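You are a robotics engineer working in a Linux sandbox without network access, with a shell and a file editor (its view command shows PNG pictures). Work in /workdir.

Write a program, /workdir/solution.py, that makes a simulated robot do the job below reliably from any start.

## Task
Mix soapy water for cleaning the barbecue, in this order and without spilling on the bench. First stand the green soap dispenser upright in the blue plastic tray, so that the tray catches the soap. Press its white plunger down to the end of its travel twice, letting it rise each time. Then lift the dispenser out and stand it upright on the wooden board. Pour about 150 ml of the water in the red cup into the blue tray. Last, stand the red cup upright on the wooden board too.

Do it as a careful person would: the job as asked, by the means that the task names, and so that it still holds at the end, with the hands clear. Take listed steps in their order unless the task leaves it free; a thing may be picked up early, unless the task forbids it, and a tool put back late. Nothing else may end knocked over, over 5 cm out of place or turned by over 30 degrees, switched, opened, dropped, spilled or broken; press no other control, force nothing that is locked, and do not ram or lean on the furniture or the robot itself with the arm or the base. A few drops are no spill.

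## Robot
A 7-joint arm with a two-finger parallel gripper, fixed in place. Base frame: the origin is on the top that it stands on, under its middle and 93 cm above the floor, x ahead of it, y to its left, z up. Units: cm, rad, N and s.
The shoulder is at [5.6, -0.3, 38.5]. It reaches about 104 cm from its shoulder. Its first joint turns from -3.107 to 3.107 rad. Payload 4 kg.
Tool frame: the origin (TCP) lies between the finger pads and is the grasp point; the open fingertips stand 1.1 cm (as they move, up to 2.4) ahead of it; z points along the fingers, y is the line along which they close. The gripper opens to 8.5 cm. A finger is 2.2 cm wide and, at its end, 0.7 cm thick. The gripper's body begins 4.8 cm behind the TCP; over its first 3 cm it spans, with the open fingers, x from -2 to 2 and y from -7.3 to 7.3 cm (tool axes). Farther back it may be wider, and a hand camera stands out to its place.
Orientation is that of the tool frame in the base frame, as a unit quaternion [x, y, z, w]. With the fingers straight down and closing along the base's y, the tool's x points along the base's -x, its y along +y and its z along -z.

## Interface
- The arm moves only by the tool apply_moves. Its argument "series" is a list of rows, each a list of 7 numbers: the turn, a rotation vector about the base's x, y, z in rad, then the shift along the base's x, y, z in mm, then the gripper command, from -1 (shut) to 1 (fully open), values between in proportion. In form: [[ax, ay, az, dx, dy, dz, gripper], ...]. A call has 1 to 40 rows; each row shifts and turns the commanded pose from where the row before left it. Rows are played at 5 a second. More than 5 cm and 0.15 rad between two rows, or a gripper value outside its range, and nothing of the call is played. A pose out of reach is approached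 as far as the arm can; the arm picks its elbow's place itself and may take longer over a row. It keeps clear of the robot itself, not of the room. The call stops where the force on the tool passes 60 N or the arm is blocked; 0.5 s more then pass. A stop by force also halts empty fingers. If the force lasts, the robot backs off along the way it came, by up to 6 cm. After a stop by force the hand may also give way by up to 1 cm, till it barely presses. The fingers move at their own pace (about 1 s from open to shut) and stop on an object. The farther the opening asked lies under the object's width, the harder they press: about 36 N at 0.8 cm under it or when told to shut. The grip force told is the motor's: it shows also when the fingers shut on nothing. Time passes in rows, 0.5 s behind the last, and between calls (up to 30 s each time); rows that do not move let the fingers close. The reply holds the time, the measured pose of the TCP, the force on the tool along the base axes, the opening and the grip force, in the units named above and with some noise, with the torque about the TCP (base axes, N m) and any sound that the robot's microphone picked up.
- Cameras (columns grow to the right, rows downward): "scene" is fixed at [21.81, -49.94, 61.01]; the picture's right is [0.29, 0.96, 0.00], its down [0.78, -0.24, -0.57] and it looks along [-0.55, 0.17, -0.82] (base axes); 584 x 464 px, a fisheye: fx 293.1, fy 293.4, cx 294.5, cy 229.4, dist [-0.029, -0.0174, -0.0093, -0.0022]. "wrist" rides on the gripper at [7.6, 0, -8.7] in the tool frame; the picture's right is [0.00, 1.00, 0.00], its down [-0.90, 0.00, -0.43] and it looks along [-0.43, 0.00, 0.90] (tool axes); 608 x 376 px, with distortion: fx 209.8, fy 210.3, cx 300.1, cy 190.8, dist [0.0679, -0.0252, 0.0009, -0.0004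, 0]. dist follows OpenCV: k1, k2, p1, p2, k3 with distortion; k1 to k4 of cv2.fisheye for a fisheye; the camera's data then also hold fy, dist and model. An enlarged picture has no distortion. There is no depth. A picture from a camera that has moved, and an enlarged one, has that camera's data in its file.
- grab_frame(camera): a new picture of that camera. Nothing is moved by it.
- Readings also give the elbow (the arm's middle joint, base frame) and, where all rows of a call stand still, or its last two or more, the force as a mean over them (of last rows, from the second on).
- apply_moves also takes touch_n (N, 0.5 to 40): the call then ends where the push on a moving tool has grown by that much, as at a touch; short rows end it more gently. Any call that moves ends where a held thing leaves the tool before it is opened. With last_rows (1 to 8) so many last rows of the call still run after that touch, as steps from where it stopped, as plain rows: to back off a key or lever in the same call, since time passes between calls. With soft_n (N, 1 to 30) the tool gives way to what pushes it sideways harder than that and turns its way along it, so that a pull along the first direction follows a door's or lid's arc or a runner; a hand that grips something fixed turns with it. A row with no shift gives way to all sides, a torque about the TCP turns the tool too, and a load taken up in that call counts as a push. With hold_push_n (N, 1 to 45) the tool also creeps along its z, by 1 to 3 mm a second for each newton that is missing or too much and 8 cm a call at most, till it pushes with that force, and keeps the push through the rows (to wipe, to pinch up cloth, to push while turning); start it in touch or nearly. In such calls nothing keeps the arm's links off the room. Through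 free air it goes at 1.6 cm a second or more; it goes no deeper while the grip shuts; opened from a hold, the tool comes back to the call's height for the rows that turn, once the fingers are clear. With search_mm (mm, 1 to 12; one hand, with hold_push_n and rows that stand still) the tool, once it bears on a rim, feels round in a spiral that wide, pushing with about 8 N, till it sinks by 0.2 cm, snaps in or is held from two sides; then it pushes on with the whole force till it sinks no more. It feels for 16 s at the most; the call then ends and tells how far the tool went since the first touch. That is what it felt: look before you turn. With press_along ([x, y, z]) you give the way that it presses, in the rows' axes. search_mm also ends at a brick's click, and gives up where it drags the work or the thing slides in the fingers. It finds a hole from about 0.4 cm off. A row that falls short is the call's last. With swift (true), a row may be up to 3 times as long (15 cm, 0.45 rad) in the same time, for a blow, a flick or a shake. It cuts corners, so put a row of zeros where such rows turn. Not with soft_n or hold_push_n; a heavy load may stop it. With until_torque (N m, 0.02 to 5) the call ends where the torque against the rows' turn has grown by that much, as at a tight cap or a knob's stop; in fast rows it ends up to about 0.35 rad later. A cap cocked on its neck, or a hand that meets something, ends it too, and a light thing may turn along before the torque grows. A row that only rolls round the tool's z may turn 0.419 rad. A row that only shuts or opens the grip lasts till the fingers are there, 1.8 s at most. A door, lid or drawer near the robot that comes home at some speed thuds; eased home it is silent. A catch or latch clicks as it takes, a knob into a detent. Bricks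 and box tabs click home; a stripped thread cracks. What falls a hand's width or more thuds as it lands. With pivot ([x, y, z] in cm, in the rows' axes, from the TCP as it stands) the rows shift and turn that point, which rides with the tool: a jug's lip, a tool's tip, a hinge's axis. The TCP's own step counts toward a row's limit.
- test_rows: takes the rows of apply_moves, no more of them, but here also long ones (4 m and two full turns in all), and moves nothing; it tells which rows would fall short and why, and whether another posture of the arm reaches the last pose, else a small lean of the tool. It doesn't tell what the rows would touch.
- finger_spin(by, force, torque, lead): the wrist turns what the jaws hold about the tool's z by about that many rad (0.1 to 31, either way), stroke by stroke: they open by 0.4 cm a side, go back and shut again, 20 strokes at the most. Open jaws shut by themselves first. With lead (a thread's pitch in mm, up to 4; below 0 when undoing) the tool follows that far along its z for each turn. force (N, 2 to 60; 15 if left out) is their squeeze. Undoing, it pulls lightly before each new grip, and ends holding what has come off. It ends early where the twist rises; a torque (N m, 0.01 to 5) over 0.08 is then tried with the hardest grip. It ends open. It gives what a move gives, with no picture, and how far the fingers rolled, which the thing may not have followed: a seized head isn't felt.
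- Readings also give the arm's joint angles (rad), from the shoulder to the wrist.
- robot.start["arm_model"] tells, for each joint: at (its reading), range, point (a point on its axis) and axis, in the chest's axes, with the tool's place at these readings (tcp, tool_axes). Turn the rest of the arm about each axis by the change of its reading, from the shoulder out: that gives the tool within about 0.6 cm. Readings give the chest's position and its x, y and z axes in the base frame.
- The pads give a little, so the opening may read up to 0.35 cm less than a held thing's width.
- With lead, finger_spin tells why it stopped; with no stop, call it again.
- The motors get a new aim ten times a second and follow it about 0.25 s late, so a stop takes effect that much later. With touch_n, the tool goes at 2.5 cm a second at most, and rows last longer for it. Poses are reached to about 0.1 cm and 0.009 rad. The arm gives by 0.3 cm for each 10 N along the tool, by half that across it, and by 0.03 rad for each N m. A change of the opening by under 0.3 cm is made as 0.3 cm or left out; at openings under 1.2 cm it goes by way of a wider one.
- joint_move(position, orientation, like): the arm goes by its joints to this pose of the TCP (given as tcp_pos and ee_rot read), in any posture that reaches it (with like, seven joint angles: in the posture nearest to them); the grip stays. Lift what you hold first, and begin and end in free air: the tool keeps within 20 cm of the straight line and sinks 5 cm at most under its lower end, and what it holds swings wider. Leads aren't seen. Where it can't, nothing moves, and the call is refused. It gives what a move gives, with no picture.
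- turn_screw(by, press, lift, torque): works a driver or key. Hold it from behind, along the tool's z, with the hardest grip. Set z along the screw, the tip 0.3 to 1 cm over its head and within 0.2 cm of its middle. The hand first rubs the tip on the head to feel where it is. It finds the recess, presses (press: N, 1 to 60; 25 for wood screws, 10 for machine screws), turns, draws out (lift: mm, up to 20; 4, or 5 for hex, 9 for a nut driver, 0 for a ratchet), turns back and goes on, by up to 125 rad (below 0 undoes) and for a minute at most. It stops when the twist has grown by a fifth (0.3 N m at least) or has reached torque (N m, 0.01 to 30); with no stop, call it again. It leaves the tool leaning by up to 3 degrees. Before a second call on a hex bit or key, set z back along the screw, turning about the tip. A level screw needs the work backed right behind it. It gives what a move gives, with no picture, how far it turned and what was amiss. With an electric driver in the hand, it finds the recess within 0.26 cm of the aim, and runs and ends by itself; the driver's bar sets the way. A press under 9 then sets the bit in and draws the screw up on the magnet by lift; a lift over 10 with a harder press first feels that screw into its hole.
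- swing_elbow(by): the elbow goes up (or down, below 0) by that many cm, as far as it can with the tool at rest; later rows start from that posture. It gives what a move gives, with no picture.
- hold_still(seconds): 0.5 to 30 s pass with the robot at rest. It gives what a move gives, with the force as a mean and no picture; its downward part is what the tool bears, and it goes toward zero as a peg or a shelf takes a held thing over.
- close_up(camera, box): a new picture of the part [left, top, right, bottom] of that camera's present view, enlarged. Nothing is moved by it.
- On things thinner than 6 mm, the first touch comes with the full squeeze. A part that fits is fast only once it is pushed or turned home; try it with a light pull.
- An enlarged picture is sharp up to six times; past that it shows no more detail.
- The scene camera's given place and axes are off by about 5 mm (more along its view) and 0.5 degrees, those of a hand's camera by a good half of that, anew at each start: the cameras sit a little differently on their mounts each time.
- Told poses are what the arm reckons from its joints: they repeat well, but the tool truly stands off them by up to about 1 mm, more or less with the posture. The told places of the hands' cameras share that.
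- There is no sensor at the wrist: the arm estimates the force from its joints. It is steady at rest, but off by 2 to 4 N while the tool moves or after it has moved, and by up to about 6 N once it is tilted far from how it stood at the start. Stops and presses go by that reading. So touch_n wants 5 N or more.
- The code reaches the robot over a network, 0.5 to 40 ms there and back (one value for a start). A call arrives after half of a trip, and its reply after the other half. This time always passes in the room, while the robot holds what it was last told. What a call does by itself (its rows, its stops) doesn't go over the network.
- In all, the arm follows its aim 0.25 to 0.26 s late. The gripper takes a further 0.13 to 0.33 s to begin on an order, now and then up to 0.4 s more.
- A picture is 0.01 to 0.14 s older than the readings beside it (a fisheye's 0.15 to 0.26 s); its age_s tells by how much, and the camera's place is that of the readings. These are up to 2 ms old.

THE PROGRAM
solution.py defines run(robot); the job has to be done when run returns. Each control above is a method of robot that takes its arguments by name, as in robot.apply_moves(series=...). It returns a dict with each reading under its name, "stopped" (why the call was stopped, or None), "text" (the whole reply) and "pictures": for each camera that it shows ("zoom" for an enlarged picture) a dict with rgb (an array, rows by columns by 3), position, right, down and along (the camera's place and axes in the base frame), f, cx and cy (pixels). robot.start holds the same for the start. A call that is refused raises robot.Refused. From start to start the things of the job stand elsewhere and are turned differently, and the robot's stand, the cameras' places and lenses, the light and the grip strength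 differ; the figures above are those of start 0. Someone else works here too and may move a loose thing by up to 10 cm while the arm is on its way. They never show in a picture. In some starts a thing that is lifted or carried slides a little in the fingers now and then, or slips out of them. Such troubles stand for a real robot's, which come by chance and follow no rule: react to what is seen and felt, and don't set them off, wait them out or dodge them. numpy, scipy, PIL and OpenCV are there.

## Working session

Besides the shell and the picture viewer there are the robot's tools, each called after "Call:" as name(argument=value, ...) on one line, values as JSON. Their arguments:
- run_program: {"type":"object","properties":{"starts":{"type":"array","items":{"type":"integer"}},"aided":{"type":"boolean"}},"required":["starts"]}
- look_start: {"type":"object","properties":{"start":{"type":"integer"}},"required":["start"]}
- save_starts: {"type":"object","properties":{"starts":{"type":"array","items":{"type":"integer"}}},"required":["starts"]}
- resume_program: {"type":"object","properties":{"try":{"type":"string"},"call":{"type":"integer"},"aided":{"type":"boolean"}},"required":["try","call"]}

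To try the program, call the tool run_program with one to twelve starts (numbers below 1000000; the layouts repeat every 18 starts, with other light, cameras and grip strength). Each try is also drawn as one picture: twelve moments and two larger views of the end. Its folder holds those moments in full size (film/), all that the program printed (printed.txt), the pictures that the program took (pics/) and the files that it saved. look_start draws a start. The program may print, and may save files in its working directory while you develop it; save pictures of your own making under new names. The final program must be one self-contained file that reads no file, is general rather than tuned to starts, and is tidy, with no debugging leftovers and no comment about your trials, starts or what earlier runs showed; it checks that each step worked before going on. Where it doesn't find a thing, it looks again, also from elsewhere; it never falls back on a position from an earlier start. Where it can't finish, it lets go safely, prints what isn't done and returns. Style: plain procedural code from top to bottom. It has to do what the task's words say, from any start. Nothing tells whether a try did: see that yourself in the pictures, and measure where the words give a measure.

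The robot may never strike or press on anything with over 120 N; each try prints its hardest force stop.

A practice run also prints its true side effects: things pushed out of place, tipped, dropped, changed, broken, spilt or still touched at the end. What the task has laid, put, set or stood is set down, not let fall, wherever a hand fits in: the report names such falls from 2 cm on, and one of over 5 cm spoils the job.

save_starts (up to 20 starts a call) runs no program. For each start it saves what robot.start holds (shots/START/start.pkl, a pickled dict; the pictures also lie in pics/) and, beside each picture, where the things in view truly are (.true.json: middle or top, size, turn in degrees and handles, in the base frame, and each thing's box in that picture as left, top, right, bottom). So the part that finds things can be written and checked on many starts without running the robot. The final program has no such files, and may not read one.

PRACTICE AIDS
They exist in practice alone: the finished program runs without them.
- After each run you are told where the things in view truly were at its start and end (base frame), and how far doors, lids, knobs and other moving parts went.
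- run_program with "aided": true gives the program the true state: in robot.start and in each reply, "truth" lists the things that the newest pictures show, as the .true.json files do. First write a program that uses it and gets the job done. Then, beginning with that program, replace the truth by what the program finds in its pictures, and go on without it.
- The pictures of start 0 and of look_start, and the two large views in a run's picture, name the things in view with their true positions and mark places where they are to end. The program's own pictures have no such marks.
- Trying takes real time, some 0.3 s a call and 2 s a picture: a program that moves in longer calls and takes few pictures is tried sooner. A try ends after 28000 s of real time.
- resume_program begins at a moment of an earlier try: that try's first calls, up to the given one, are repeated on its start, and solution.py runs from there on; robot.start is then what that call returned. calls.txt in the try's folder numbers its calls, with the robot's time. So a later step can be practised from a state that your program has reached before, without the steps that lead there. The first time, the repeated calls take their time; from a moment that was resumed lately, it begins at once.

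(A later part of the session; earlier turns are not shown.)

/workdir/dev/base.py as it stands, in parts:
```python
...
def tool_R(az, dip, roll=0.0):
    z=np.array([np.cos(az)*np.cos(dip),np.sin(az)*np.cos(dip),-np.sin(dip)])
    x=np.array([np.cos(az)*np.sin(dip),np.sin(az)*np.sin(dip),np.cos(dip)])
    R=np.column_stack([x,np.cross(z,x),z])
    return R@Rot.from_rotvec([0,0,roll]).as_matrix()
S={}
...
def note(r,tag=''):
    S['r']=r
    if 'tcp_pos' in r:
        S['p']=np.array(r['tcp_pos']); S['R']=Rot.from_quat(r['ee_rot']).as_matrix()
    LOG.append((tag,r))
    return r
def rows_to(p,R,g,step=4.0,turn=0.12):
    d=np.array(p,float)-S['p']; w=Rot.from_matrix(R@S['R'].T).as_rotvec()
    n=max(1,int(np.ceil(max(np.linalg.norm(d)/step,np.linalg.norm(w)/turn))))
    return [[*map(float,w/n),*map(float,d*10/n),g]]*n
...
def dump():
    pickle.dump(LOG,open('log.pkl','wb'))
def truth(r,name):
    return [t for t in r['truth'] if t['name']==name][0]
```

View /workdir/pics/m.png

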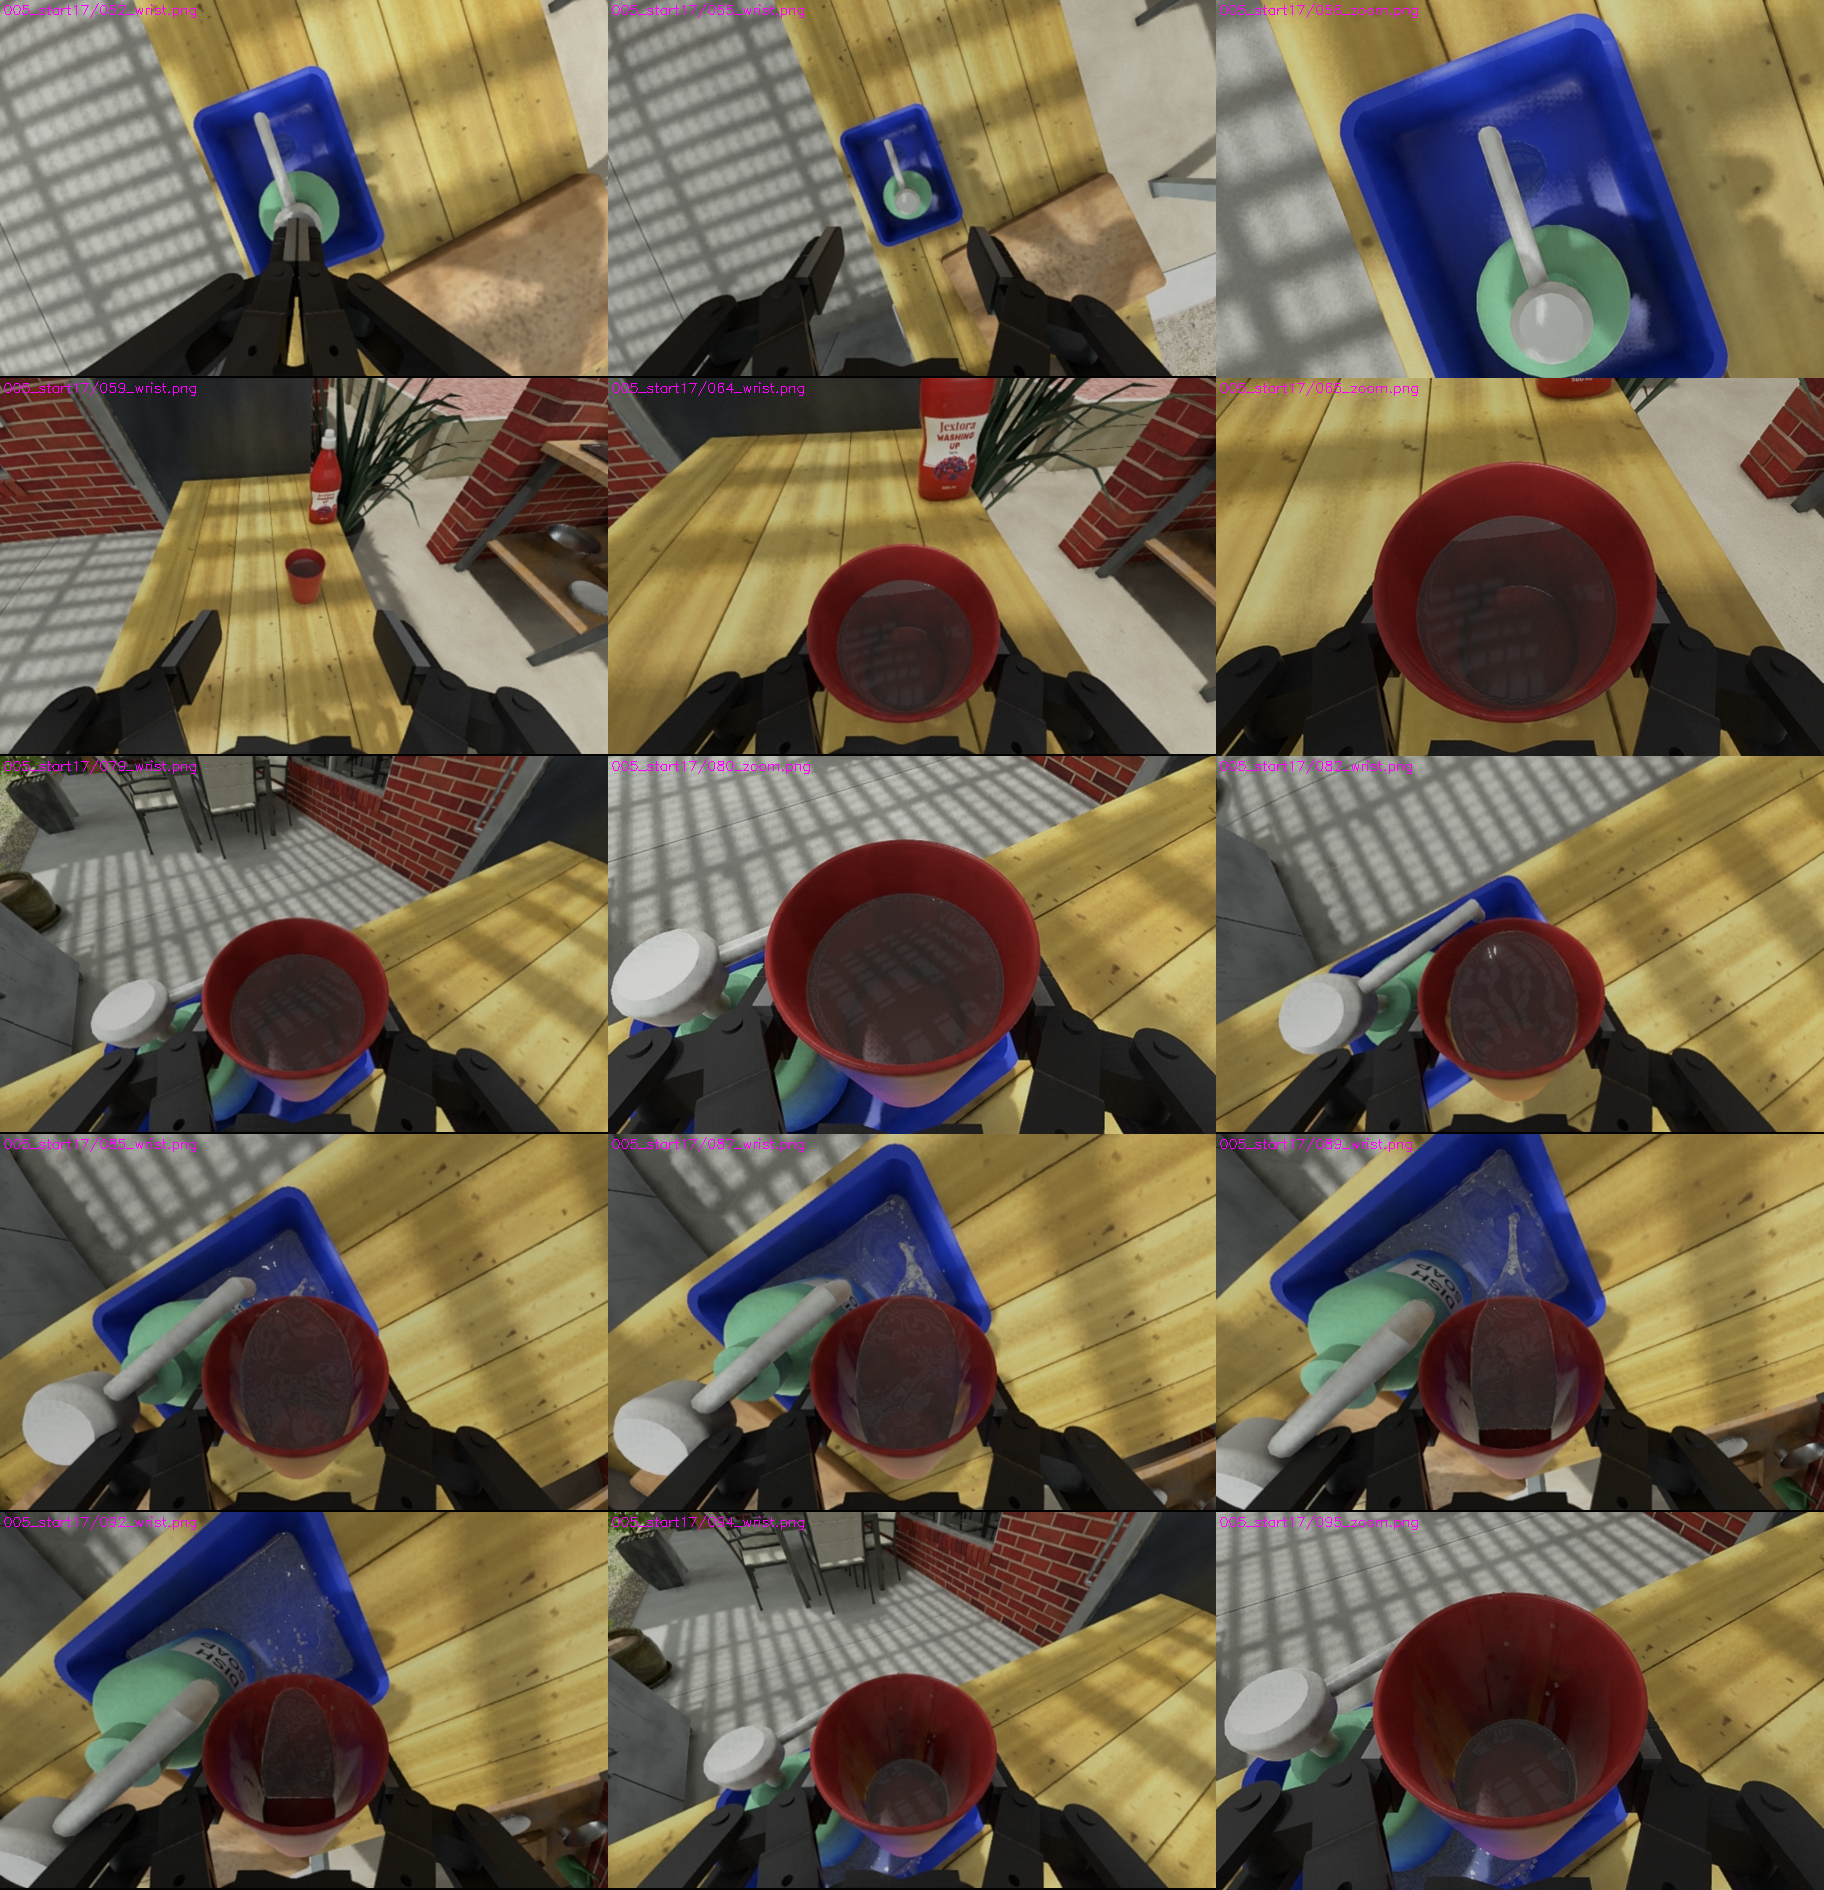

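```bash
cd /workdir; cat dev/base.py > solution.py; cat >> solution.py <<'E'
LAST={}
def rel(r,name,tag):
    t=truth(r,name); v=np.array(t['centre'])-r['tcp_pos']
    if name not in LAST or np.linalg.norm(v-LAST[name])>0.22 or r['stopped'] or tag!='carry':
        print('  ',tag,r['clock'],'z',r['tcp_pos'][2],'rel',np.round(v,1),'tilt',t['tilt'],'w',r['width'],r['grip_force'],(r['stopped'] or '')[:70]); LAST[name]=v
    return t
def mv(robot,p,R,g=1,step=4.0,turn=0.12,**k):
    rows=rows_to(p,R,g,step,turn)
    for i in range(0,len(rows),40):
        r=note(robot.apply_moves(series=rows[i:i+40],**k),'move')
    return r
def run(robot):
    note(robot.start,'start'); DN='dish soap dispenser'; CN='plastic cup'
    rad=np.radians
    r=note(robot.joint_move(position=[55,0,35],orientation=Rot.from_matrix(tool_R(0,rad(40))).as_quat().tolist(),like=[0,0.2,0,2.3,0,-0.2,0]),'jm')
    r=mv(robot,[72,0,25],tool_R(0,rad(30)))
    r=note(robot.grab_frame(camera='wrist'))
    for name,h,dip in ((DN,13.15,20),(CN,7.3,25)):
        D=np.array(truth(r,name)['centre']); R=tool_R(np.arctan2(D[1],D[0]-6),rad(dip))
        r=mv(robot,np.r_[D[:2],24]-R[:,2]*9,R)
        for k in range(2):
            D=np.array(truth(r,name)['centre']); r=mv(robot,np.r_[D[:2],h]-R[:,2]*9,R)
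        D=np.array(truth(r,name)['centre']); r=mv(robot,np.r_[D[:2],h],R,step=1.5)
        r=note(robot.apply_moves(series=[[0,0,0,0,0,0,-1]]*3)); rel(r,name,name[-3:])
        for dx,dz in ((0,1.5),(0,4),(0,9),(-10,9),(-18,9),(-10,9),(0,9),(-10,9),(-18,9),(-10,9),(0,9),(0,3)):
            r=mv(robot,[D[0]+dx,D[1],h+dz],R,g=-1,step=2); t=rel(r,name,'carry')
            if r['stopped']: break
        if r['stopped']:
            r=note(robot.hold_still(seconds=2)); print(truth(r,name)); dump(); return
        r=mv(robot,[D[0],D[1],h-0.3],R,g=-1,step=0.4,touch_n=7)
        r=note(robot.apply_moves(series=[[0,0,0,0,0,0,1]]*3))
        r=mv(robot,S['p']-R[:,2]*9,R); r=mv(robot,S['p']+[0,0,8],R)
    dump()
E
```

```text
(no output)
```

Call:
run_program(starts=[53,71,89,107,125,143,161,179,197,215,233,251], aided=true)

```text
start 53: the program ran to its end; ended at 79 s after 45 calls; force stops 0; side effects: none; picture: runs/006_start53/film.png
truly, at the start (base frame, cm): dish soap dispenser middle [90.1, 2.2, 6.6], turned 119.0 degrees; blue plastic tray middle [55.3, 10.4, 2.8], turned -179.0 degrees; dish soap pump middle [91.2, 2.8, 16.5], slid to -0.0 (shut 0.0, open 1.3); wooden board middle [27.8, -10.5, 1.1], turned -80.0 degrees; plastic cup middle [95.5, -13.7, 5.0], turned 130.0 degrees
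truly, at the end (base frame, cm): dish soap dispenser middle [90.0, 2.2, 6.6], turned 119.0 degrees; blue plastic tray middle [55.3, 10.4, 2.8], turned -179.0 degrees; dish soap pump middle [91.1, 2.8, 16.5], slid to -0.0 (shut 0.0, open 1.3); wooden board middle [27.8, -10.5, 1.1], turned -80.0 degrees; plastic cup middle [95.6, -13.6, 5.0], turned 130.0 degrees; washing-up liquid middle [120.0, -22.5, 11.3], turned -90.0 degrees
truly, parts that move: dish soap pump slides from 0 (shut) to 13 (open) mm: -0 at the start, -0 to -0 on the way, -0 at the end
   ser 16.4 z 13.43 rel [-0.   0.  -6.8] tilt 0 w 3.12 33.2 
   cup 51.5 z 7.37 rel [-0.   0.  -2.4] tilt 0 w 7.08 32.0

start 71: the program ran to its end; ended at 78 s after 45 calls; force stops 0; side effects: none; picture: runs/006_start71/film.png
truly, at the start (base frame, cm): dish soap dispenser middle [90.1, 2.2, 6.6], turned 119.0 degrees; blue plastic tray middle [55.3, 10.4, 2.8], turned -179.0 degrees; dish soap pump middle [91.2, 2.8, 16.5], slid to -0.0 (shut 0.0, open 1.3); wooden board middle [27.8, -10.5, 1.1], turned -80.0 degrees; plastic cup middle [95.5, -13.7, 5.0], turned 130.0 degrees
truly, at the end (base frame, cm): dish soap dispenser middle [90.1, 2.2, 6.6], turned 119.0 degrees; blue plastic tray middle [55.3, 10.4, 2.8], turned -179.0 degrees; dish soap pump middle [91.2, 2.8, 16.5], slid to -0.0 (shut 0.0, open 1.3); wooden board middle [27.8, -10.5, 1.1], turned -80.0 degrees; plastic cup middle [95.5, -13.8, 5.0], turned 130.0 degrees; washing-up liquid middle [120.0, -22.5, 11.3], turned -90.0 degrees
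truly, parts that move: dish soap pump slides from 0 (shut) to 13 (open) mm: -0 at the start, -0 to -0 on the way, -0 at the end
   ser 17.7 z 13.28 rel [-0.   0.  -6.7] tilt 0 w 3.14 44.1 
   cup 52.6 z 7.32 rel [ 0.  -0.  -2.3] tilt 0 w 7.07 42.5

start 89: the program ran to its end; ended at 72 s after 45 calls; force stops 0; side effects: none; picture: runs/006_start89/film.png
truly, at the start (base frame, cm): dish soap dispenser middle [90.1, 2.2, 6.6], turned 119.0 degrees; blue plastic tray middle [55.3, 10.4, 2.8], turned -179.0 degrees; dish soap pump middle [91.2, 2.8, 16.5], slid to -0.0 (shut 0.0, open 1.3); wooden board middle [27.8, -10.5, 1.1], turned -80.0 degrees; plastic cup middle [95.5, -13.7, 5.0], turned 130.0 degrees
truly, at the end (base frame, cm): dish soap dispenser middle [90.1, 2.0, 6.6], turned 119.0 degrees; blue plastic tray middle [55.3, 10.4, 2.8], turned -179.0 degrees; dish soap pump middle [91.2, 2.6, 16.5], slid to -0.0 (shut 0.0, open 1.3); wooden board middle [27.8, -10.5, 1.1], turned -80.0 degrees; plastic cup middle [95.6, -13.9, 5.0], turned 125.0 degrees; washing-up liquid middle [120.0, -22.5, 11.3], turned -90.0 degrees
truly, parts that move: dish soap pump slides from 0 (shut) to 13 (open) mm: -0 at the start, -0 to -0 on the way, -0 at the end
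   ser 16.4 z 13.24 rel [ 0.  -0.2 -6.6] tilt 0 w 3.13 34.7 
   carry 28.8 z 22.19 rel [ 0.  -0.2 -7. ] tilt 0 w 3.13 34.4 
   cup 49.1 z 7.39 rel [-0.1 -0.2 -2.4] tilt 0 w 7.13 34.4

start 107: the program ran to its end; ended at 73 s after 45 calls; force stops 0; side effects: none; picture: runs/006_start107/film.png
truly, at the start (base frame, cm): dish soap dispenser middle [90.1, 2.2, 6.6], turned 119.0 degrees; blue plastic tray middle [55.3, 10.4, 2.8], turned -179.0 degrees; dish soap pump middle [91.2, 2.8, 16.5], slid to -0.0 (shut 0.0, open 1.3); wooden board middle [27.8, -10.5, 1.1], turned -80.0 degrees; plastic cup middle [95.5, -13.7, 5.0], turned 130.0 degrees
truly, at the end (base frame, cm): dish soap dispenser middle [89.9, 2.1, 6.6], turned 119.0 degrees; blue plastic tray middle [55.3, 10.4, 2.8], turned -179.0 degrees; dish soap pump middle [91.0, 2.7, 16.5], slid to -0.0 (shut 0.0, open 1.3); wooden board middle [27.8, -10.5, 1.1], turned -80.0 degrees; plastic cup middle [95.6, -13.7, 5.0], turned 130.0 degrees; washing-up liquid middle [120.0, -22.5, 11.3], turned -90.0 degrees
truly, parts that move: dish soap pump slides from 0 (shut) to 13 (open) mm: -0 at the start, -0 to -0 on the way, -0 at the end
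   ser 16.4 z 13.25 rel [-0.   0.  -6.6] tilt 0 w 3.12 33.6 
   cup 50.3 z 7.21 rel [ 0.  -0.  -2.2] tilt 0 w 7.08 33.0

start 125: the program ran to its end; ended at 75 s after 45 calls; force stops 0; side effects: net was pushed out of place; net is still touched; picture: runs/006_start125/film.png
truly, at the start (base frame, cm): dish soap dispenser middle [90.1, 2.2, 6.6], turned 119.0 degrees; blue plastic tray middle [55.3, 10.4, 2.8], turned -179.0 degrees; dish soap pump middle [91.2, 2.8, 16.5], slid to -0.0 (shut 0.0, open 1.3); wooden board middle [27.8, -10.5, 1.1], turned -80.0 degrees; plastic cup middle [95.5, -13.7, 5.0], turned 130.0 degrees
truly, at the end (base frame, cm): dish soap dispenser middle [89.9, 2.1, 6.6], turned 118.0 degrees; blue plastic tray middle [55.3, 10.4, 2.8], turned -179.0 degrees; dish soap pump middle [91.0, 2.7, 16.5], slid to -0.0 (shut 0.0, open 1.3); wooden board middle [27.8, -10.5, 1.1], turned -80.0 degrees; plastic cup middle [95.6, -13.8, 5.0], turned 129.0 degrees; washing-up liquid middle [120.0, -22.5, 11.3], turned -90.0 degrees
truly, parts that move: dish soap pump slides from 0 (shut) to 13 (open) mm: -0 at the start, -0 to -0 on the way, -0 at the end
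   ser 22.1 z 13.42 rel [-0.2 -0.  -6.8] tilt 0 w 3.11 39.7 
   cup 51.8 z 7.33 rel [ 0.  -0.1 -2.3] tilt 0 w 7.03 39.4

start 143: the program ran to its end; ended at 75 s after 45 calls; force stops 0; side effects: spilled 4 ml or g; soap pump was pressed out of turn; picture: runs/006_start143/film.png
truly, at the start (base frame, cm): dish soap dispenser middle [90.1, 2.2, 6.6], turned 119.0 degrees; blue plastic tray middle [55.3, 10.4, 2.8], turned -179.0 degrees; dish soap pump middle [91.2, 2.8, 16.5], slid to -0.0 (shut 0.0, open 1.3); wooden board middle [27.8, -10.5, 1.1], turned -80.0 degrees; plastic cup middle [95.5, -13.7, 5.0], turned 130.0 degrees
truly, at the end (base frame, cm): dish soap dispenser middle [90.9, 2.0, 6.6], turned 117.0 degrees; blue plastic tray middle [55.3, 10.4, 2.8], turned -179.0 degrees; dish soap pump middle [92.0, 2.6, 16.5], slid to -0.0 (shut 0.0, open 1.3); wooden board middle [27.8, -10.5, 1.1], turned -80.0 degrees; plastic cup middle [95.6, -13.8, 5.0], turned 127.0 degrees; washing-up liquid middle [120.0, -22.5, 11.3], turned -90.0 degrees
truly, parts that move: dish soap pump slides from 0 (shut) to 13 (open) mm: -0 at the start, -0 to 4.6 on the way, -0 at the end
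   ser 16.6 z 13.31 rel [-0.1  0.  -6.7] tilt 0 w 3.12 35.7 
   carry 18.9 z 17.34 rel [  0.5  -0.  -10.7] tilt 0 w 3.12 17.6 
   carry 35.7 z 17.02 rel [  0.5  -0.  -10.4] tilt 0 w 3.12 35.7 
   cup 51.2 z 7.25 rel [ 0.   0.  -2.2] tilt 0 w 7.08 35.2

start 161: the program ran to its end; ended at 76 s after 45 calls; force stops 0; side effects: none; picture: runs/006_start161/film.png
truly, at the start (base frame, cm): dish soap dispenser middle [90.1, 2.2, 6.6], turned 119.0 degrees; blue plastic tray middle [55.3, 10.4, 2.8], turned -179.0 degrees; dish soap pump middle [91.2, 2.8, 16.5], slid to -0.0 (shut 0.0, open 1.3); wooden board middle [27.8, -10.5, 1.1], turned -80.0 degrees; plastic cup middle [95.5, -13.7, 5.0], turned 130.0 degrees
truly, at the end (base frame, cm): dish soap dispenser middle [90.1, 2.2, 6.6], turned 120.0 degrees; blue plastic tray middle [55.3, 10.4, 2.8], turned -179.0 degrees; dish soap pump middle [91.1, 2.8, 16.5], slid to -0.0 (shut 0.0, open 1.3); wooden board middle [27.8, -10.5, 1.1], turned -80.0 degrees; plastic cup middle [95.7, -13.7, 5.0], turned 129.0 degrees; washing-up liquid middle [120.0, -22.5, 11.3], turned -90.0 degrees
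truly, parts that move: dish soap pump slides from 0 (shut) to 13 (open) mm: -0 at the start, -0 to -0 on the way, -0 at the end
   ser 16.4 z 13.22 rel [-0.1  0.  -6.6] tilt 0 w 3.12 28.9 
   cup 51.1 z 7.38 rel [ 0.1 -0.1 -2.4] tilt 0 w 7.12 28.6

start 179: the program ran to its end; ended at 75 s after 45 calls; force stops 0; side effects: none; picture: runs/006_start179/film.png
truly, at the start (base frame, cm): dish soap dispenser middle [90.1, 2.2, 6.6], turned 119.0 degrees; blue plastic tray middle [55.3, 10.4, 2.8], turned -179.0 degrees; dish soap pump middle [91.2, 2.8, 16.5], slid to -0.0 (shut 0.0, open 1.3); wooden board middle [27.8, -10.5, 1.1], turned -80.0 degrees; plastic cup middle [95.5, -13.7, 5.0], turned 130.0 degrees
truly, at the end (base frame, cm): dish soap dispenser middle [90.0, 2.1, 6.6], turned 119.0 degrees; blue plastic tray middle [55.3, 10.4, 2.8], turned -179.0 degrees; dish soap pump middle [91.0, 2.7, 16.5], slid to -0.0 (shut 0.0, open 1.3); wooden board middle [27.8, -10.5, 1.1], turned -80.0 degrees; plastic cup middle [95.7, -13.9, 5.0], turned 127.0 degrees; washing-up liquid middle [120.0, -22.5, 11.3], turned -90.0 degrees
truly, parts that move: dish soap pump slides from 0 (shut) to 13 (open) mm: -0 at the start, -0 to -0 on the way, -0 at the end
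   ser 16.2 z 13.38 rel [-0.1 -0.1 -6.8] tilt 0 w 3.12 21.7 
   carry 28.3 z 22.37 rel [-0.2 -0.1 -7.3] tilt 1 w 3.12 21.8 
   cup 49.6 z 7.31 rel [ 0.1 -0.1 -2.3] tilt 0 w 7.08 21.6

start 197: the program ran to its end; ended at 73 s after 45 calls; force stops 0; side effects: none; picture: runs/006_start197/film.png
truly, at the start (base frame, cm): dish soap dispenser middle [90.1, 2.2, 6.6], turned 119.0 degrees; blue plastic tray middle [55.3, 10.4, 2.8], turned -179.0 degrees; dish soap pump middle [91.2, 2.8, 16.5], slid to -0.0 (shut 0.0, open 1.3); wooden board middle [27.8, -10.5, 1.1], turned -80.0 degrees; plastic cup middle [95.5, -13.7, 5.0], turned 130.0 degrees
truly, at the end (base frame, cm): dish soap dispenser middle [90.2, 2.2, 6.6], turned 119.0 degrees; blue plastic tray middle [55.3, 10.4, 2.8], turned -179.0 degrees; dish soap pump middle [91.3, 2.8, 16.5], slid to -0.0 (shut 0.0, open 1.3); wooden board middle [27.8, -10.5, 1.1], turned -80.0 degrees; plastic cup middle [95.5, -13.7, 5.0], turned 121.0 degrees; washing-up liquid middle [120.0, -22.5, 11.3], turned -90.0 degrees
truly, parts that move: dish soap pump slides from 0 (shut) to 13 (open) mm: -0 at the start, -0 to -0 on the way, -0 at the end
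   ser 15.9 z 13.3 rel [-0.   0.  -6.7] tilt 0 w 3.13 25.3 
   carry 34.4 z 16.24 rel [ 0.  -0.1 -7.3] tilt 0 w 3.13 24.7 
   cup 48.6 z 7.36 rel [-0.1  0.  -2.4] tilt 0 w 7.09 24.5 
   carry 63.7 z 16.25 rel [ 0.1 -0.1 -2.3] tilt 3 w 6.98 22.1

start 215: the program ran to its end; ended at 78 s after 45 calls; force stops 0; side effects: none; picture: runs/006_start215/film.png
truly, at the start (base frame, cm): dish soap dispenser middle [90.1, 2.2, 6.6], turned 119.0 degrees; blue plastic tray middle [55.3, 10.4, 2.8], turned -179.0 degrees; dish soap pump middle [91.2, 2.8, 16.5], slid to -0.0 (shut 0.0, open 1.3); wooden board middle [27.8, -10.5, 1.1], turned -80.0 degrees; plastic cup middle [95.5, -13.7, 5.0], turned 130.0 degrees
truly, at the end (base frame, cm): dish soap dispenser middle [88.2, 10.7, 6.6], turned 116.0 degrees; blue plastic tray middle [55.3, 10.4, 2.8], turned -179.0 degrees; wooden board middle [27.8, -10.5, 1.1], turned -80.0 degrees; plastic cup middle [95.7, -13.8, 5.0], turned 127.0 degrees; washing-up liquid middle [120.0, -22.5, 11.3], turned -90.0 degrees
truly, parts that move: dish soap pump slides from 0 (shut) to 13 (open) mm: -0 at the start, -0 to -0 on the way, -0 at the end
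   ser 16.3 z 13.27 rel [ 0.  -0.1 -6.7] tilt 0 w 3.12 26.8 
   cup 51.0 z 7.33 rel [ 0.  -0.  -2.3] tilt 0 w 7.07 26.7

start 233: the program ran to its end; ended at 72 s after 45 calls; force stops 0; side effects: none; picture: runs/006_start233/film.png
truly, at the start (base frame, cm): dish soap dispenser middle [90.1, 2.2, 6.6], turned 119.0 degrees; blue plastic tray middle [55.3, 10.4, 2.8], turned -179.0 degrees; dish soap pump middle [91.2, 2.8, 16.5], slid to -0.0 (shut 0.0, open 1.3); wooden board middle [27.8, -10.5, 1.1], turned -80.0 degrees; plastic cup middle [95.5, -13.7, 5.0], turned 130.0 degrees
truly, at the end (base frame, cm): dish soap dispenser middle [90.2, 2.1, 6.6], turned 118.0 degrees; blue plastic tray middle [55.3, 10.4, 2.8], turned -179.0 degrees; dish soap pump middle [91.3, 2.7, 16.5], slid to -0.0 (shut 0.0, open 1.3); wooden board middle [27.8, -10.5, 1.1], turned -80.0 degrees; plastic cup middle [95.8, -13.9, 5.0], turned 122.0 degrees; washing-up liquid middle [120.0, -22.5, 11.3], turned -90.0 degrees
truly, parts that move: dish soap pump slides from 0 (shut) to 13 (open) mm: -0 at the start, -0 to -0 on the way, -0 at the end
   ser 14.9 z 13.32 rel [-0.  -0.1 -6.7] tilt 0 w 3.12 26.1 
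   cup 46.5 z 7.2 rel [ 0.  -0.1 -2.2] tilt 0 w 7.07 25.3 
   carry 65.1 z 10.24 rel [ 0.3 -0.2 -2.2] tilt 3 w 6.92 22.2

start 251: the program ran to its end; ended at 76 s after 45 calls; force stops 0; side effects: none; picture: runs/006_start251/film.png
truly, at the start (base frame, cm): dish soap dispenser middle [90.1, 2.2, 6.6], turned 119.0 degrees; blue plastic tray middle [55.3, 10.4, 2.8], turned -179.0 degrees; dish soap pump middle [91.2, 2.8, 16.5], slid to -0.0 (shut 0.0, open 1.3); wooden board middle [27.8, -10.5, 1.1], turned -80.0 degrees; plastic cup middle [95.5, -13.7, 5.0], turned 130.0 degrees
truly, at the end (base frame, cm): dish soap dispenser middle [90.2, 2.1, 6.6], turned 119.0 degrees; blue plastic tray middle [55.3, 10.4, 2.8], turned -179.0 degrees; dish soap pump middle [91.2, 2.7, 16.5], slid to -0.0 (shut 0.0, open 1.3); wooden board middle [27.8, -10.5, 1.1], turned -80.0 degrees; plastic cup middle [95.7, -13.9, 5.0], turned 126.0 degrees; washing-up liquid middle [120.0, -22.5, 11.3], turned -90.0 degrees
truly, parts that move: dish soap pump slides from 0 (shut) to 13 (open) mm: -0 at the start, -0 to -0 on the way, -0 at the end
   ser 16.4 z 13.23 rel [-0.1 -0.1 -6.6] tilt 0 w 3.12 24.3 
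   cup 49.2 z 7.28 rel [ 0.  -0.2 -2.3] tilt 0 w 7.08 24.4
```

```bash
cd /workdir; cat dev/base.py > solution.py; cat >> solution.py <<'E'
def rel(r,name,tag):
    t=truth(r,name); v=np.array(t['centre'])-r['tcp_pos']
    print(' ',tag,r['clock'],'z',r['tcp_pos'][2],'foot',t['foot_top_z'][0],'xy',np.round(v[:2],1),'tilt',t['tilt'],'w',r['width'],r['grip_force'],r['wrist_force'][2],(r['stopped'] or '')[:90],[k for k in r if 'sound' in k or 'hear' in k])
    return t
def mv(robot,p,R,g=1,step=4.0,turn=0.12,**k):
    rows=rows_to(p,R,g,step,turn)
    for i in range(0,len(rows),40):
        r=note(robot.apply_moves(series=rows[i:i+40],**k),'move')
    return r
def run(robot):
    note(robot.start,'start'); DN='dish soap dispenser'; CN='plastic cup'
    rad=np.radians
    r=note(robot.joint_move(position=[55,0,35],orientation=Rot.from_matrix(tool_R(0,rad(40))).as_quat().tolist(),like=[0,0.2,0,2.3,0,-0.2,0]),'jm')
    r=mv(robot,[72,0,25],tool_R(0,rad(30)))
    r=note(robot.grab_frame(camera='wrist'))
    for name,h,dip,g in ((DN,13.25,20,-0.48),(DN,7.5,20,0.53),(CN,7.3,25,0.42)):
        D=np.array(truth(r,name)['centre']); R=tool_R(np.arctan2(D[1],D[0]-6),rad(dip))
        r=mv(robot,np.r_[D[:2],24]-R[:,2]*9,R)
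        for k in range(2):
            D=np.array(truth(r,name)['centre']); r=mv(robot,np.r_[D[:2],h]-R[:,2]*9,R)
        D=np.array(truth(r,name)['centre']); r=mv(robot,np.r_[D[:2],h],R,step=1.5)
        r=note(robot.apply_moves(series=[[0,0,0,0,0,0,g]]*3)); rel(r,name,name[-3:])
        for dz in np.arange(0.6,6.1,0.6):
            r=mv(robot,[D[0],D[1],h+dz],R,g=g,step=2); t=rel(r,name,'c')
            if t['foot_top_z'][0]<dz-1.3: 
                r=note(robot.hold_still(seconds=1)); t=rel(r,name,'h'); note(robot.grab_frame(camera='wrist')); break
        r=mv(robot,S['p']-[0,0,t['foot_top_z'][0]],R,g=g,step=0.5)
        r=note(robot.apply_moves(series=[[0,0,0,0,0,0,1]]*3))
        r=mv(robot,S['p']-R[:,2]*9,R); r=mv(robot,S['p']+[0,0,8],R)
    dump()
E
```

```text
(no output)
```

Call:
run_program(starts=[143], aided=true)

```text
start 143: the program ran to its end; ended at 86 s after 60 calls; force stops 0; side effects: none; picture: runs/007_start143/film.png
truly, at the start (base frame, cm): dish soap dispenser middle [90.1, 2.2, 6.6], turned 119.0 degrees; blue plastic tray middle [55.3, 10.4, 2.8], turned -179.0 degrees; dish soap pump middle [91.2, 2.8, 16.5], slid to -0.0 (shut 0.0, open 1.3); wooden board middle [27.8, -10.5, 1.1], turned -80.0 degrees; plastic cup middle [95.5, -13.7, 5.0], turned 130.0 degrees
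truly, at the end (base frame, cm): dish soap dispenser middle [90.3, 2.2, 6.6], turned 119.0 degrees; blue plastic tray middle [55.3, 10.4, 2.8], turned -179.0 degrees; dish soap pump middle [91.3, 2.8, 16.5], slid to -0.0 (shut 0.0, open 1.3); wooden board middle [27.8, -10.5, 1.1], turned -80.0 degrees; plastic cup middle [95.5, -13.7, 5.0], turned 130.0 degrees; washing-up liquid middle [120.0, -22.5, 11.3], turned -90.0 degrees
truly, parts that move: dish soap pump slides from 0 (shut) to 13 (open) mm: -0 at the start, -0 to -0 on the way, -0 at the end
  ser 16.4 z 13.35 foot 0.0 xy [-0. -0.] tilt 0 w 3.12 32.6 0.9  []
  c 17.1 z 13.35 foot 0.0 xy [ 0. -0.] tilt 0 w 3.12 31.4 -6.6  []
  c 18.6 z 14.98 foot 1.6 xy [ 0. -0.] tilt 0 w 3.12 32.0 -6.5  []
  c 19.3 z 14.91 foot 1.5 xy [ 0. -0.] tilt 0 w 3.12 31.9 -5.2  []
  c 20.0 z 15.61 foot 2.3 xy [-0.  0.] tilt 0 w 3.12 31.4 -4.3  []
  c 20.7 z 16.37 foot 3.0 xy [ 0.1 -0. ] tilt 0 w 3.12 31.9 -5.7  []
  c 22.1 z 16.71 foot 3.3 xy [-0.  -0.1] tilt 0 w 3.12 31.7 -5.0  []
  c 23.6 z 17.55 foot 4.2 xy [ 0.1 -0. ] tilt 0 w 3.12 31.9 -5.0  []
  c 25.0 z 18.04 foot 4.7 xy [-0.1 -0. ] tilt 0 w 3.12 32.1 -5.4  []
  c 25.7 z 18.64 foot 5.3 xy [0. 0.] tilt 0 w 3.12 32.1 -5.9  []
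  c 27.2 z 19.26 foot 5.9 xy [ 0. -0.] tilt 0 w 3.12 32.0 -6.5  []
  ser 44.4 z 7.63 foot 0.0 xy [ 0.1 -0. ] tilt 0 w 7.4 30.3 -0.8  []
  c 45.1 z 7.69 foot 0.0 xy [ 0.1 -0. ] tilt 0 w 7.4 30.7 -5.8  []
  c 45.8 z 9.01 foot 1.4 xy [ 0.1 -0.1] tilt 0 w 7.4 30.6 -5.4  []
  c 46.5 z 9.33 foot 1.7 xy [ 0. -0.] tilt 0 w 7.4 30.6 -4.0  []
  c 47.4 z 9.82 foot 2.2 xy [ 0. -0.] tilt 0 w 7.4 30.2 -4.4  []
  c 48.9 z 10.73 foot 3.1 xy [0. 0.] tilt 0 w 7.4 30.6 -5.0  []
  c 50.3 z 10.92 foot 3.3 xy [ 0.1 -0. ] tilt 0 w 7.4 30.6 -6.2  []
  c 51.8 z 11.89 foot 4.2 xy [0.1 0. ] tilt 0 w 7.4 30.0 -4.7  []
  c 53.2 z 12.09 foot 4.5 xy [ 0.1 -0. ] tilt 0 w 7.4 30.3 -6.2  []
  c 53.9 z 12.93 foot 5.3 xy [ 0.1 -0. ] tilt 0 w 7.4 30.0 -5.8  []
  c 54.6 z 13.49 foot 5.9 xy [ 0.1 -0. ] tilt 0 w 7.4 30.0 -4.7  []
  cup 69.9 z 7.39 foot 0.0 xy [-0.1  0. ] tilt 0 w 7.12 35.4 -0.8  []
  c 70.6 z 7.76 foot 0.4 xy [-0. -0.] tilt 0 w 7.12 35.2 -4.8  []
  c 71.4 z 8.53 foot 1.1 xy [-0.1  0. ] tilt 0 w 7.12 35.0 -4.2  []
  c 72.3 z 9.17 foot 1.7 xy [-0.1  0.1] tilt 1 w 7.12 35.5 -4.2  []
  c 73.0 z 9.64 foot 2.2 xy [-0.1 -0. ] tilt 0 w 7.12 35.5 -3.2  []
  c 73.8 z 10.4 foot 3.0 xy [-0.   0.1] tilt 0 w 7.12 35.0 -1.8  []
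  c 74.5 z 10.93 foot 3.5 xy [-0.1  0.1] tilt 1 w 7.12 35.3 -2.8  []
  c 75.2 z 11.51 foot 4.1 xy [-0.1 -0. ] tilt 0 w 7.12 35.0 -5.2  []
  c 75.9 z 12.06 foot 4.6 xy [-0.  0.] tilt 0 w 7.12 35.4 -3.6  []
  c 76.6 z 12.63 foot 5.2 xy [-0.   0.1] tilt 0 w 7.12 35.6 -4.6  []
  c 78.0 z 13.4 foot 6.0 xy [-0. -0.] tilt 0 w 7.12 34.8 -3.7  []
```

```bash
cd /workdir; cat runs/007_start143/printed.txt | head -20; cat runs/006_start143/calls.txt | head -14; head -3 runs/006_start125/calls.txt;  head -3 runs/006_start53/calls.txt; python3 - <<'E'
import pickle
for n in (125,53,143,215):
    L=pickle.load(open(f'runs/006_start{n}/log.pkl','rb'))
    print(n,L[0][1]['joint angles'],L[1][1]['joint angles'],L[1][1]['clock'])
L=pickle.load(open(f'runs/006_start143/log.pkl','rb'))
for t,r in L[9:13]: print(r['clock'],r['tcp_pos'],r['width'],r['grip_force'],r['wrist_force'],[k for k in r][12:])
L=pickle.load(open(f'runs/006_start215/log.pkl','rb'))
for t,r in L[:12]: print(r.get('clock'),r.get('tcp_pos'),[x['centre'] for x in r['truth'] if 'dispenser' in x['name']])
E
```

```text
  ser 16.4 z 13.35 foot 0.0 xy [-0. -0.] tilt 0 w 3.12 32.6 0.9  []
  c 17.1 z 13.35 foot 0.0 xy [ 0. -0.] tilt 0 w 3.12 31.4 -6.6  []
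  c 18.6 z 14.98 foot 1.6 xy [ 0. -0.] tilt 0 w 3.12 32.0 -6.5  []
  c 19.3 z 14.91 foot 1.5 xy [ 0. -0.] tilt 0 w 3.12 31.9 -5.2  []
  c 20.0 z 15.61 foot 2.3 xy [-0.  0.] tilt 0 w 3.12 31.4 -4.3  []
  c 20.7 z 16.37 foot 3.0 xy [ 0.1 -0. ] tilt 0 w 3.12 31.9 -5.7  []
  c 22.1 z 16.71 foot 3.3 xy [-0.  -0.1] tilt 0 w 3.12 31.7 -5.0  []
  c 23.6 z 17.55 foot 4.2 xy [ 0.1 -0. ] tilt 0 w 3.12 31.9 -5.0  []
  c 25.0 z 18.04 foot 4.7 xy [-0.1 -0. ] tilt 0 w 3.12 32.1 -5.4  []
  c 25.7 z 18.64 foot 5.3 xy [0. 0.] tilt 0 w 3.12 32.1 -5.9  []
  c 27.2 z 19.26 foot 5.9 xy [ 0. -0.] tilt 0 w 3.12 32.0 -6.5  []
  ser 44.4 z 7.63 foot 0.0 xy [ 0.1 -0. ] tilt 0 w 7.4 30.3 -0.8  []
  c 45.1 z 7.69 foot 0.0 xy [ 0.1 -0. ] tilt 0 w 7.4 30.7 -5.8  []
  c 45.8 z 9.01 foot 1.4 xy [ 0.1 -0.1] tilt 0 w 7.4 30.6 -5.4  []
  c 46.5 z 9.33 foot 1.7 xy [ 0. -0.] tilt 0 w 7.4 30.6 -4.0  []
  c 47.4 z 9.82 foot 2.2 xy [ 0. -0.] tilt 0 w 7.4 30.2 -4.4  []
  c 48.9 z 10.73 foot 3.1 xy [0. 0.] tilt 0 w 7.4 30.6 -5.0  []
  c 50.3 z 10.92 foot 3.3 xy [ 0.1 -0. ] tilt 0 w 7.4 30.6 -6.2  []
  c 51.8 z 11.89 foot 4.2 xy [0.1 0. ] tilt 0 w 7.4 30.0 -4.7  []
  c 53.2 z 12.09 foot 4.5 xy [ 0.1 -0. ] tilt 0 w 7.4 30.3 -6.2  []
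1 7.8 s joint_move
2 9.5 s apply_moves
3 9.5 s grab_frame
4 10.6 s apply_moves
5 11.9 s apply_moves
6 12.6 s apply_moves
7 14.5 s apply_moves
8 16.6 s apply_moves
9 18.0 s apply_moves
10 18.9 s apply_moves
11 20.8 s apply_moves
12 22.4 s apply_moves
13 24.1 s apply_moves
14 25.4 s apply_moves
1 6.7 s joint_move
2 7.7 s apply_moves
3 7.7 s grab_frame
1 7.7 s joint_move
2 9.3 s apply_moves
3 9.3 s grab_frame
125 [1.463, -1.045, 1.138, 1.531, 1.014, 1.96, 3.058] [0.41, -0.18, 0.316, 2.131, 0.316, 0.349, 0.756] 6.7
53 [-1.932, -0.606, -1.204, 1.677, -0.56, 1.688, -2.417] [0.017, 0.154, 0.024, 2.347, 0.033, -0.234, -0.035] 7.7
143 [-0.133, 0.595, -0.85, 1.251, 0.436, 1.478, 2.475] [-0.026, 0.154, -0.023, 2.344, -0.002, -0.23, 0.005] 7.8
215 [-0.056, 0.531, -0.742, 1.267, 0.351, 1.471, 2.494] [0.002, 0.155, 0.005, 2.349, 0.01, -0.237, -0.005] 7.9
18.0 [90.12, 2.24, 14.62] 3.12 35.5 [-1.4, 0.9, -5.6] ['chest position', 'chest axes', 'truth', 'pictures']
18.9 [90.18, 2.14, 17.34] 3.12 17.6 [-1.6, -0.8, -0.1] ['chest position', 'chest axes', 'truth', 'pictures']
20.8 [89.88, 2.17, 21.71] 3.12 36.3 [-1.7, 0.9, -6.1] ['chest position', 'chest axes', 'truth', 'pictures']
22.4 [80.11, 2.24, 22.27] 3.12 35.3 [0.4, 3.0, -3.8] ['chest position', 'chest axes', 'truth', 'pictures']
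0.0 [51.44, 17.54, 41.2] [[90.1, 2.2, 6.6]]
7.9 [54.99, 0.01, 34.95] [[90.1, 2.2, 6.6]]
9.4 [72.11, 0.03, 24.99] [[90.1, 2.2, 6.6]]
None None [[90.1, 2.2, 6.6]]
10.5 [81.55, 2.03, 27.23] [[90.1, 2.2, 6.6]]
11.8 [81.61, 1.91, 16.16] [[88.8, 8.4, 6.6]]
12.7 [80.37, 8.13, 16.24] [[88.3, 10.7, 6.6]]
14.4 [88.34, 10.74, 13.13] [[88.3, 10.7, 6.6]]
16.3 [88.36, 10.78, 13.27] [[88.4, 10.7, 6.6]]
17.1 [88.18, 10.59, 14.25] [[88.1, 10.6, 7.6]]
18.0 [88.28, 10.73, 17.36] [[88.3, 10.7, 10.7]]
19.2 [88.39, 10.72, 22.1] [[88.4, 10.6, 15.4]]
```

View /workdir/runs/006_start125/film.png

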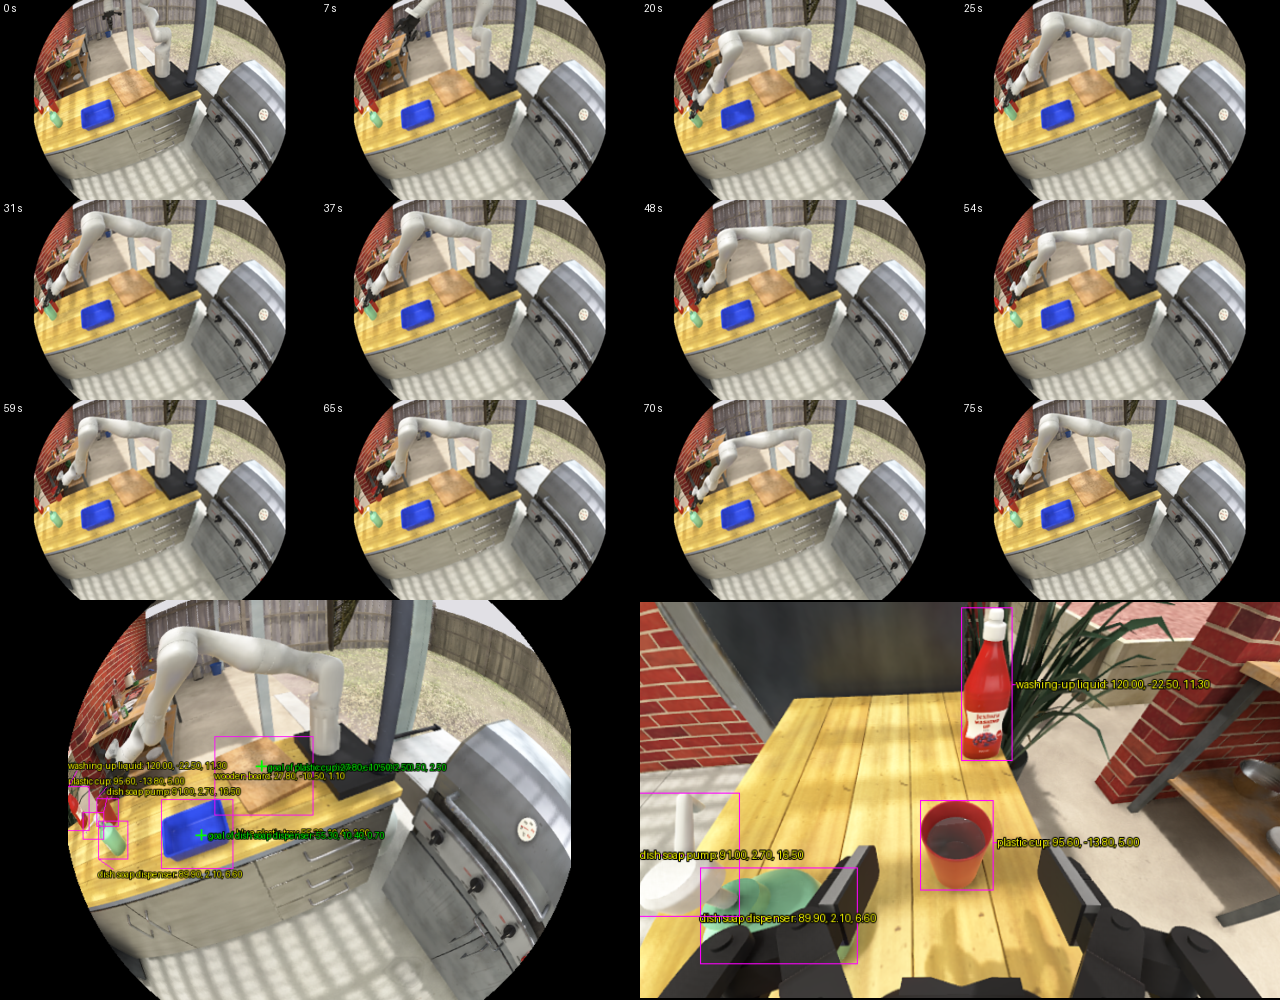

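```bash
cd /workdir; python3 - <<'E'
import pickle
for n in (125,53,71,89,107,161,179,197,233,251):
    L=pickle.load(open(f'runs/006_start{n}/log.pkl','rb')); s=L[0][1]
    print(n,s['tcp_pos'],s['ee_rot'],s['joint angles'],s['elbow'],s['pictures']['scene']['position'])
L=pickle.load(open(f'runs/006_start125/log.pkl','rb'))
for t,r in L[:9]: print(r.get('clock'),r.get('tcp_pos'),r.get('elbow'),r.get('wrist_force'))
E
```

```text
125 [31.83, -33.2, 41.63] [0.0, 1.0, 0.002, 0.002] [1.463, -1.045, 1.138, 1.531, 1.014, 1.96, 3.058] [3.01, -36.02, 60.1] [39.89 64.78 61.05]
53 [37.43, 2.81, 45.08] [0.001, 1.0, -0.002, -0.002] [-1.932, -0.606, -1.204, 1.677, -0.56, 1.688, -2.417] [13.79, 23.23, 72.7] [  5.19 -49.71  77.25]
71 [45.96, -0.39, 42.78] [0.0, 1.0, 0.001, 0.0] [0.618, 0.26, 0.831, 1.56, -0.195, 1.407, -2.915] [15.6, 5.88, 79.01] [ 40.11 -64.67  61.26]
89 [37.46, -2.68, 46.12] [0.0, 1.0, 0.001, 0.0] [-2.049, -0.494, -1.281, 1.648, -0.475, 1.641, -2.372] [14.6, 18.71, 75.2] [ 22.19 -64.96  77.01]
107 [44.23, 27.84, 39.33] [0.0, 1.0, 0.0, 0.0] [0.459, 0.422, -0.26, 1.377, 0.108, 1.356, 2.421] [21.59, 7.11, 76.89] [39.89 64.69 61.17]
161 [39.17, -37.72, 33.72] [-0.001, 1.0, 0.0, 0.0] [-0.154, 0.909, 1.515, 1.431, -0.908, 1.613, -1.56] [39.0, -6.31, 63.79] [22.21 49.71 61.29]
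179 [37.63, -0.92, 45.46] [-0.001, 1.0, -0.001, 0.0] [-2.021, -0.553, -1.241, 1.667, -0.522, 1.658, -2.358] [15.01, 20.8, 73.99] [ 22.15 -49.68  61.26]
197 [31.75, 28.11, 44.72] [0.0, 1.0, 0.0, 0.0] [0.757, 0.169, -0.084, 1.539, 0.014, 1.433, 2.3] [11.49, 4.39, 80.0] [ 22.15 -64.68  61.29]
233 [45.26, -30.14, 36.27] [0.0, 1.0, -0.001, 0.0] [-0.035, 0.658, 1.133, 1.401, -0.592, 1.447, -1.986] [32.12, -1.79, 71.41] [ 5.24 49.74 77.3 ]
251 [41.1, 17.47, 42.54] [-0.001, 1.0, -0.001, 0.0] [-0.141, 0.291, -0.801, 1.548, 0.211, 1.395, 2.466] [17.39, -2.39, 78.9] [ 40.1  -64.67  77.23]
0.0 [31.83, -33.2, 41.63] [3.01, -36.02, 60.1] [0.0, 0.0, 0.0]
6.7 [51.5, 0.86, 47.53] [-0.49, -3.39, 79.9] [-0.7, -1.1, 2.0]
7.7 [51.44, 0.89, 47.45] [-0.49, -3.2, 79.91] [-1.5, 0.1, 1.7]
None None None None
8.6 [51.37, 0.88, 47.48] [-0.58, -3.01, 79.89] [-1.1, 1.4, 1.9]
9.4 [51.35, 0.85, 47.5] [-0.68, -2.91, 79.91] [-0.6, 0.9, 1.0]
10.3 [51.32, 0.81, 47.47] [-0.72, -2.81, 79.91] [-0.5, 0.1, 1.2]
19.8 [90.2, 2.29, 13.17] [44.52, 15.0, 46.59] [-1.9, 0.9, 0.8]
22.1 [90.25, 2.25, 13.42] [44.38, 15.02, 46.7] [-2.6, 1.0, 5.3]
```

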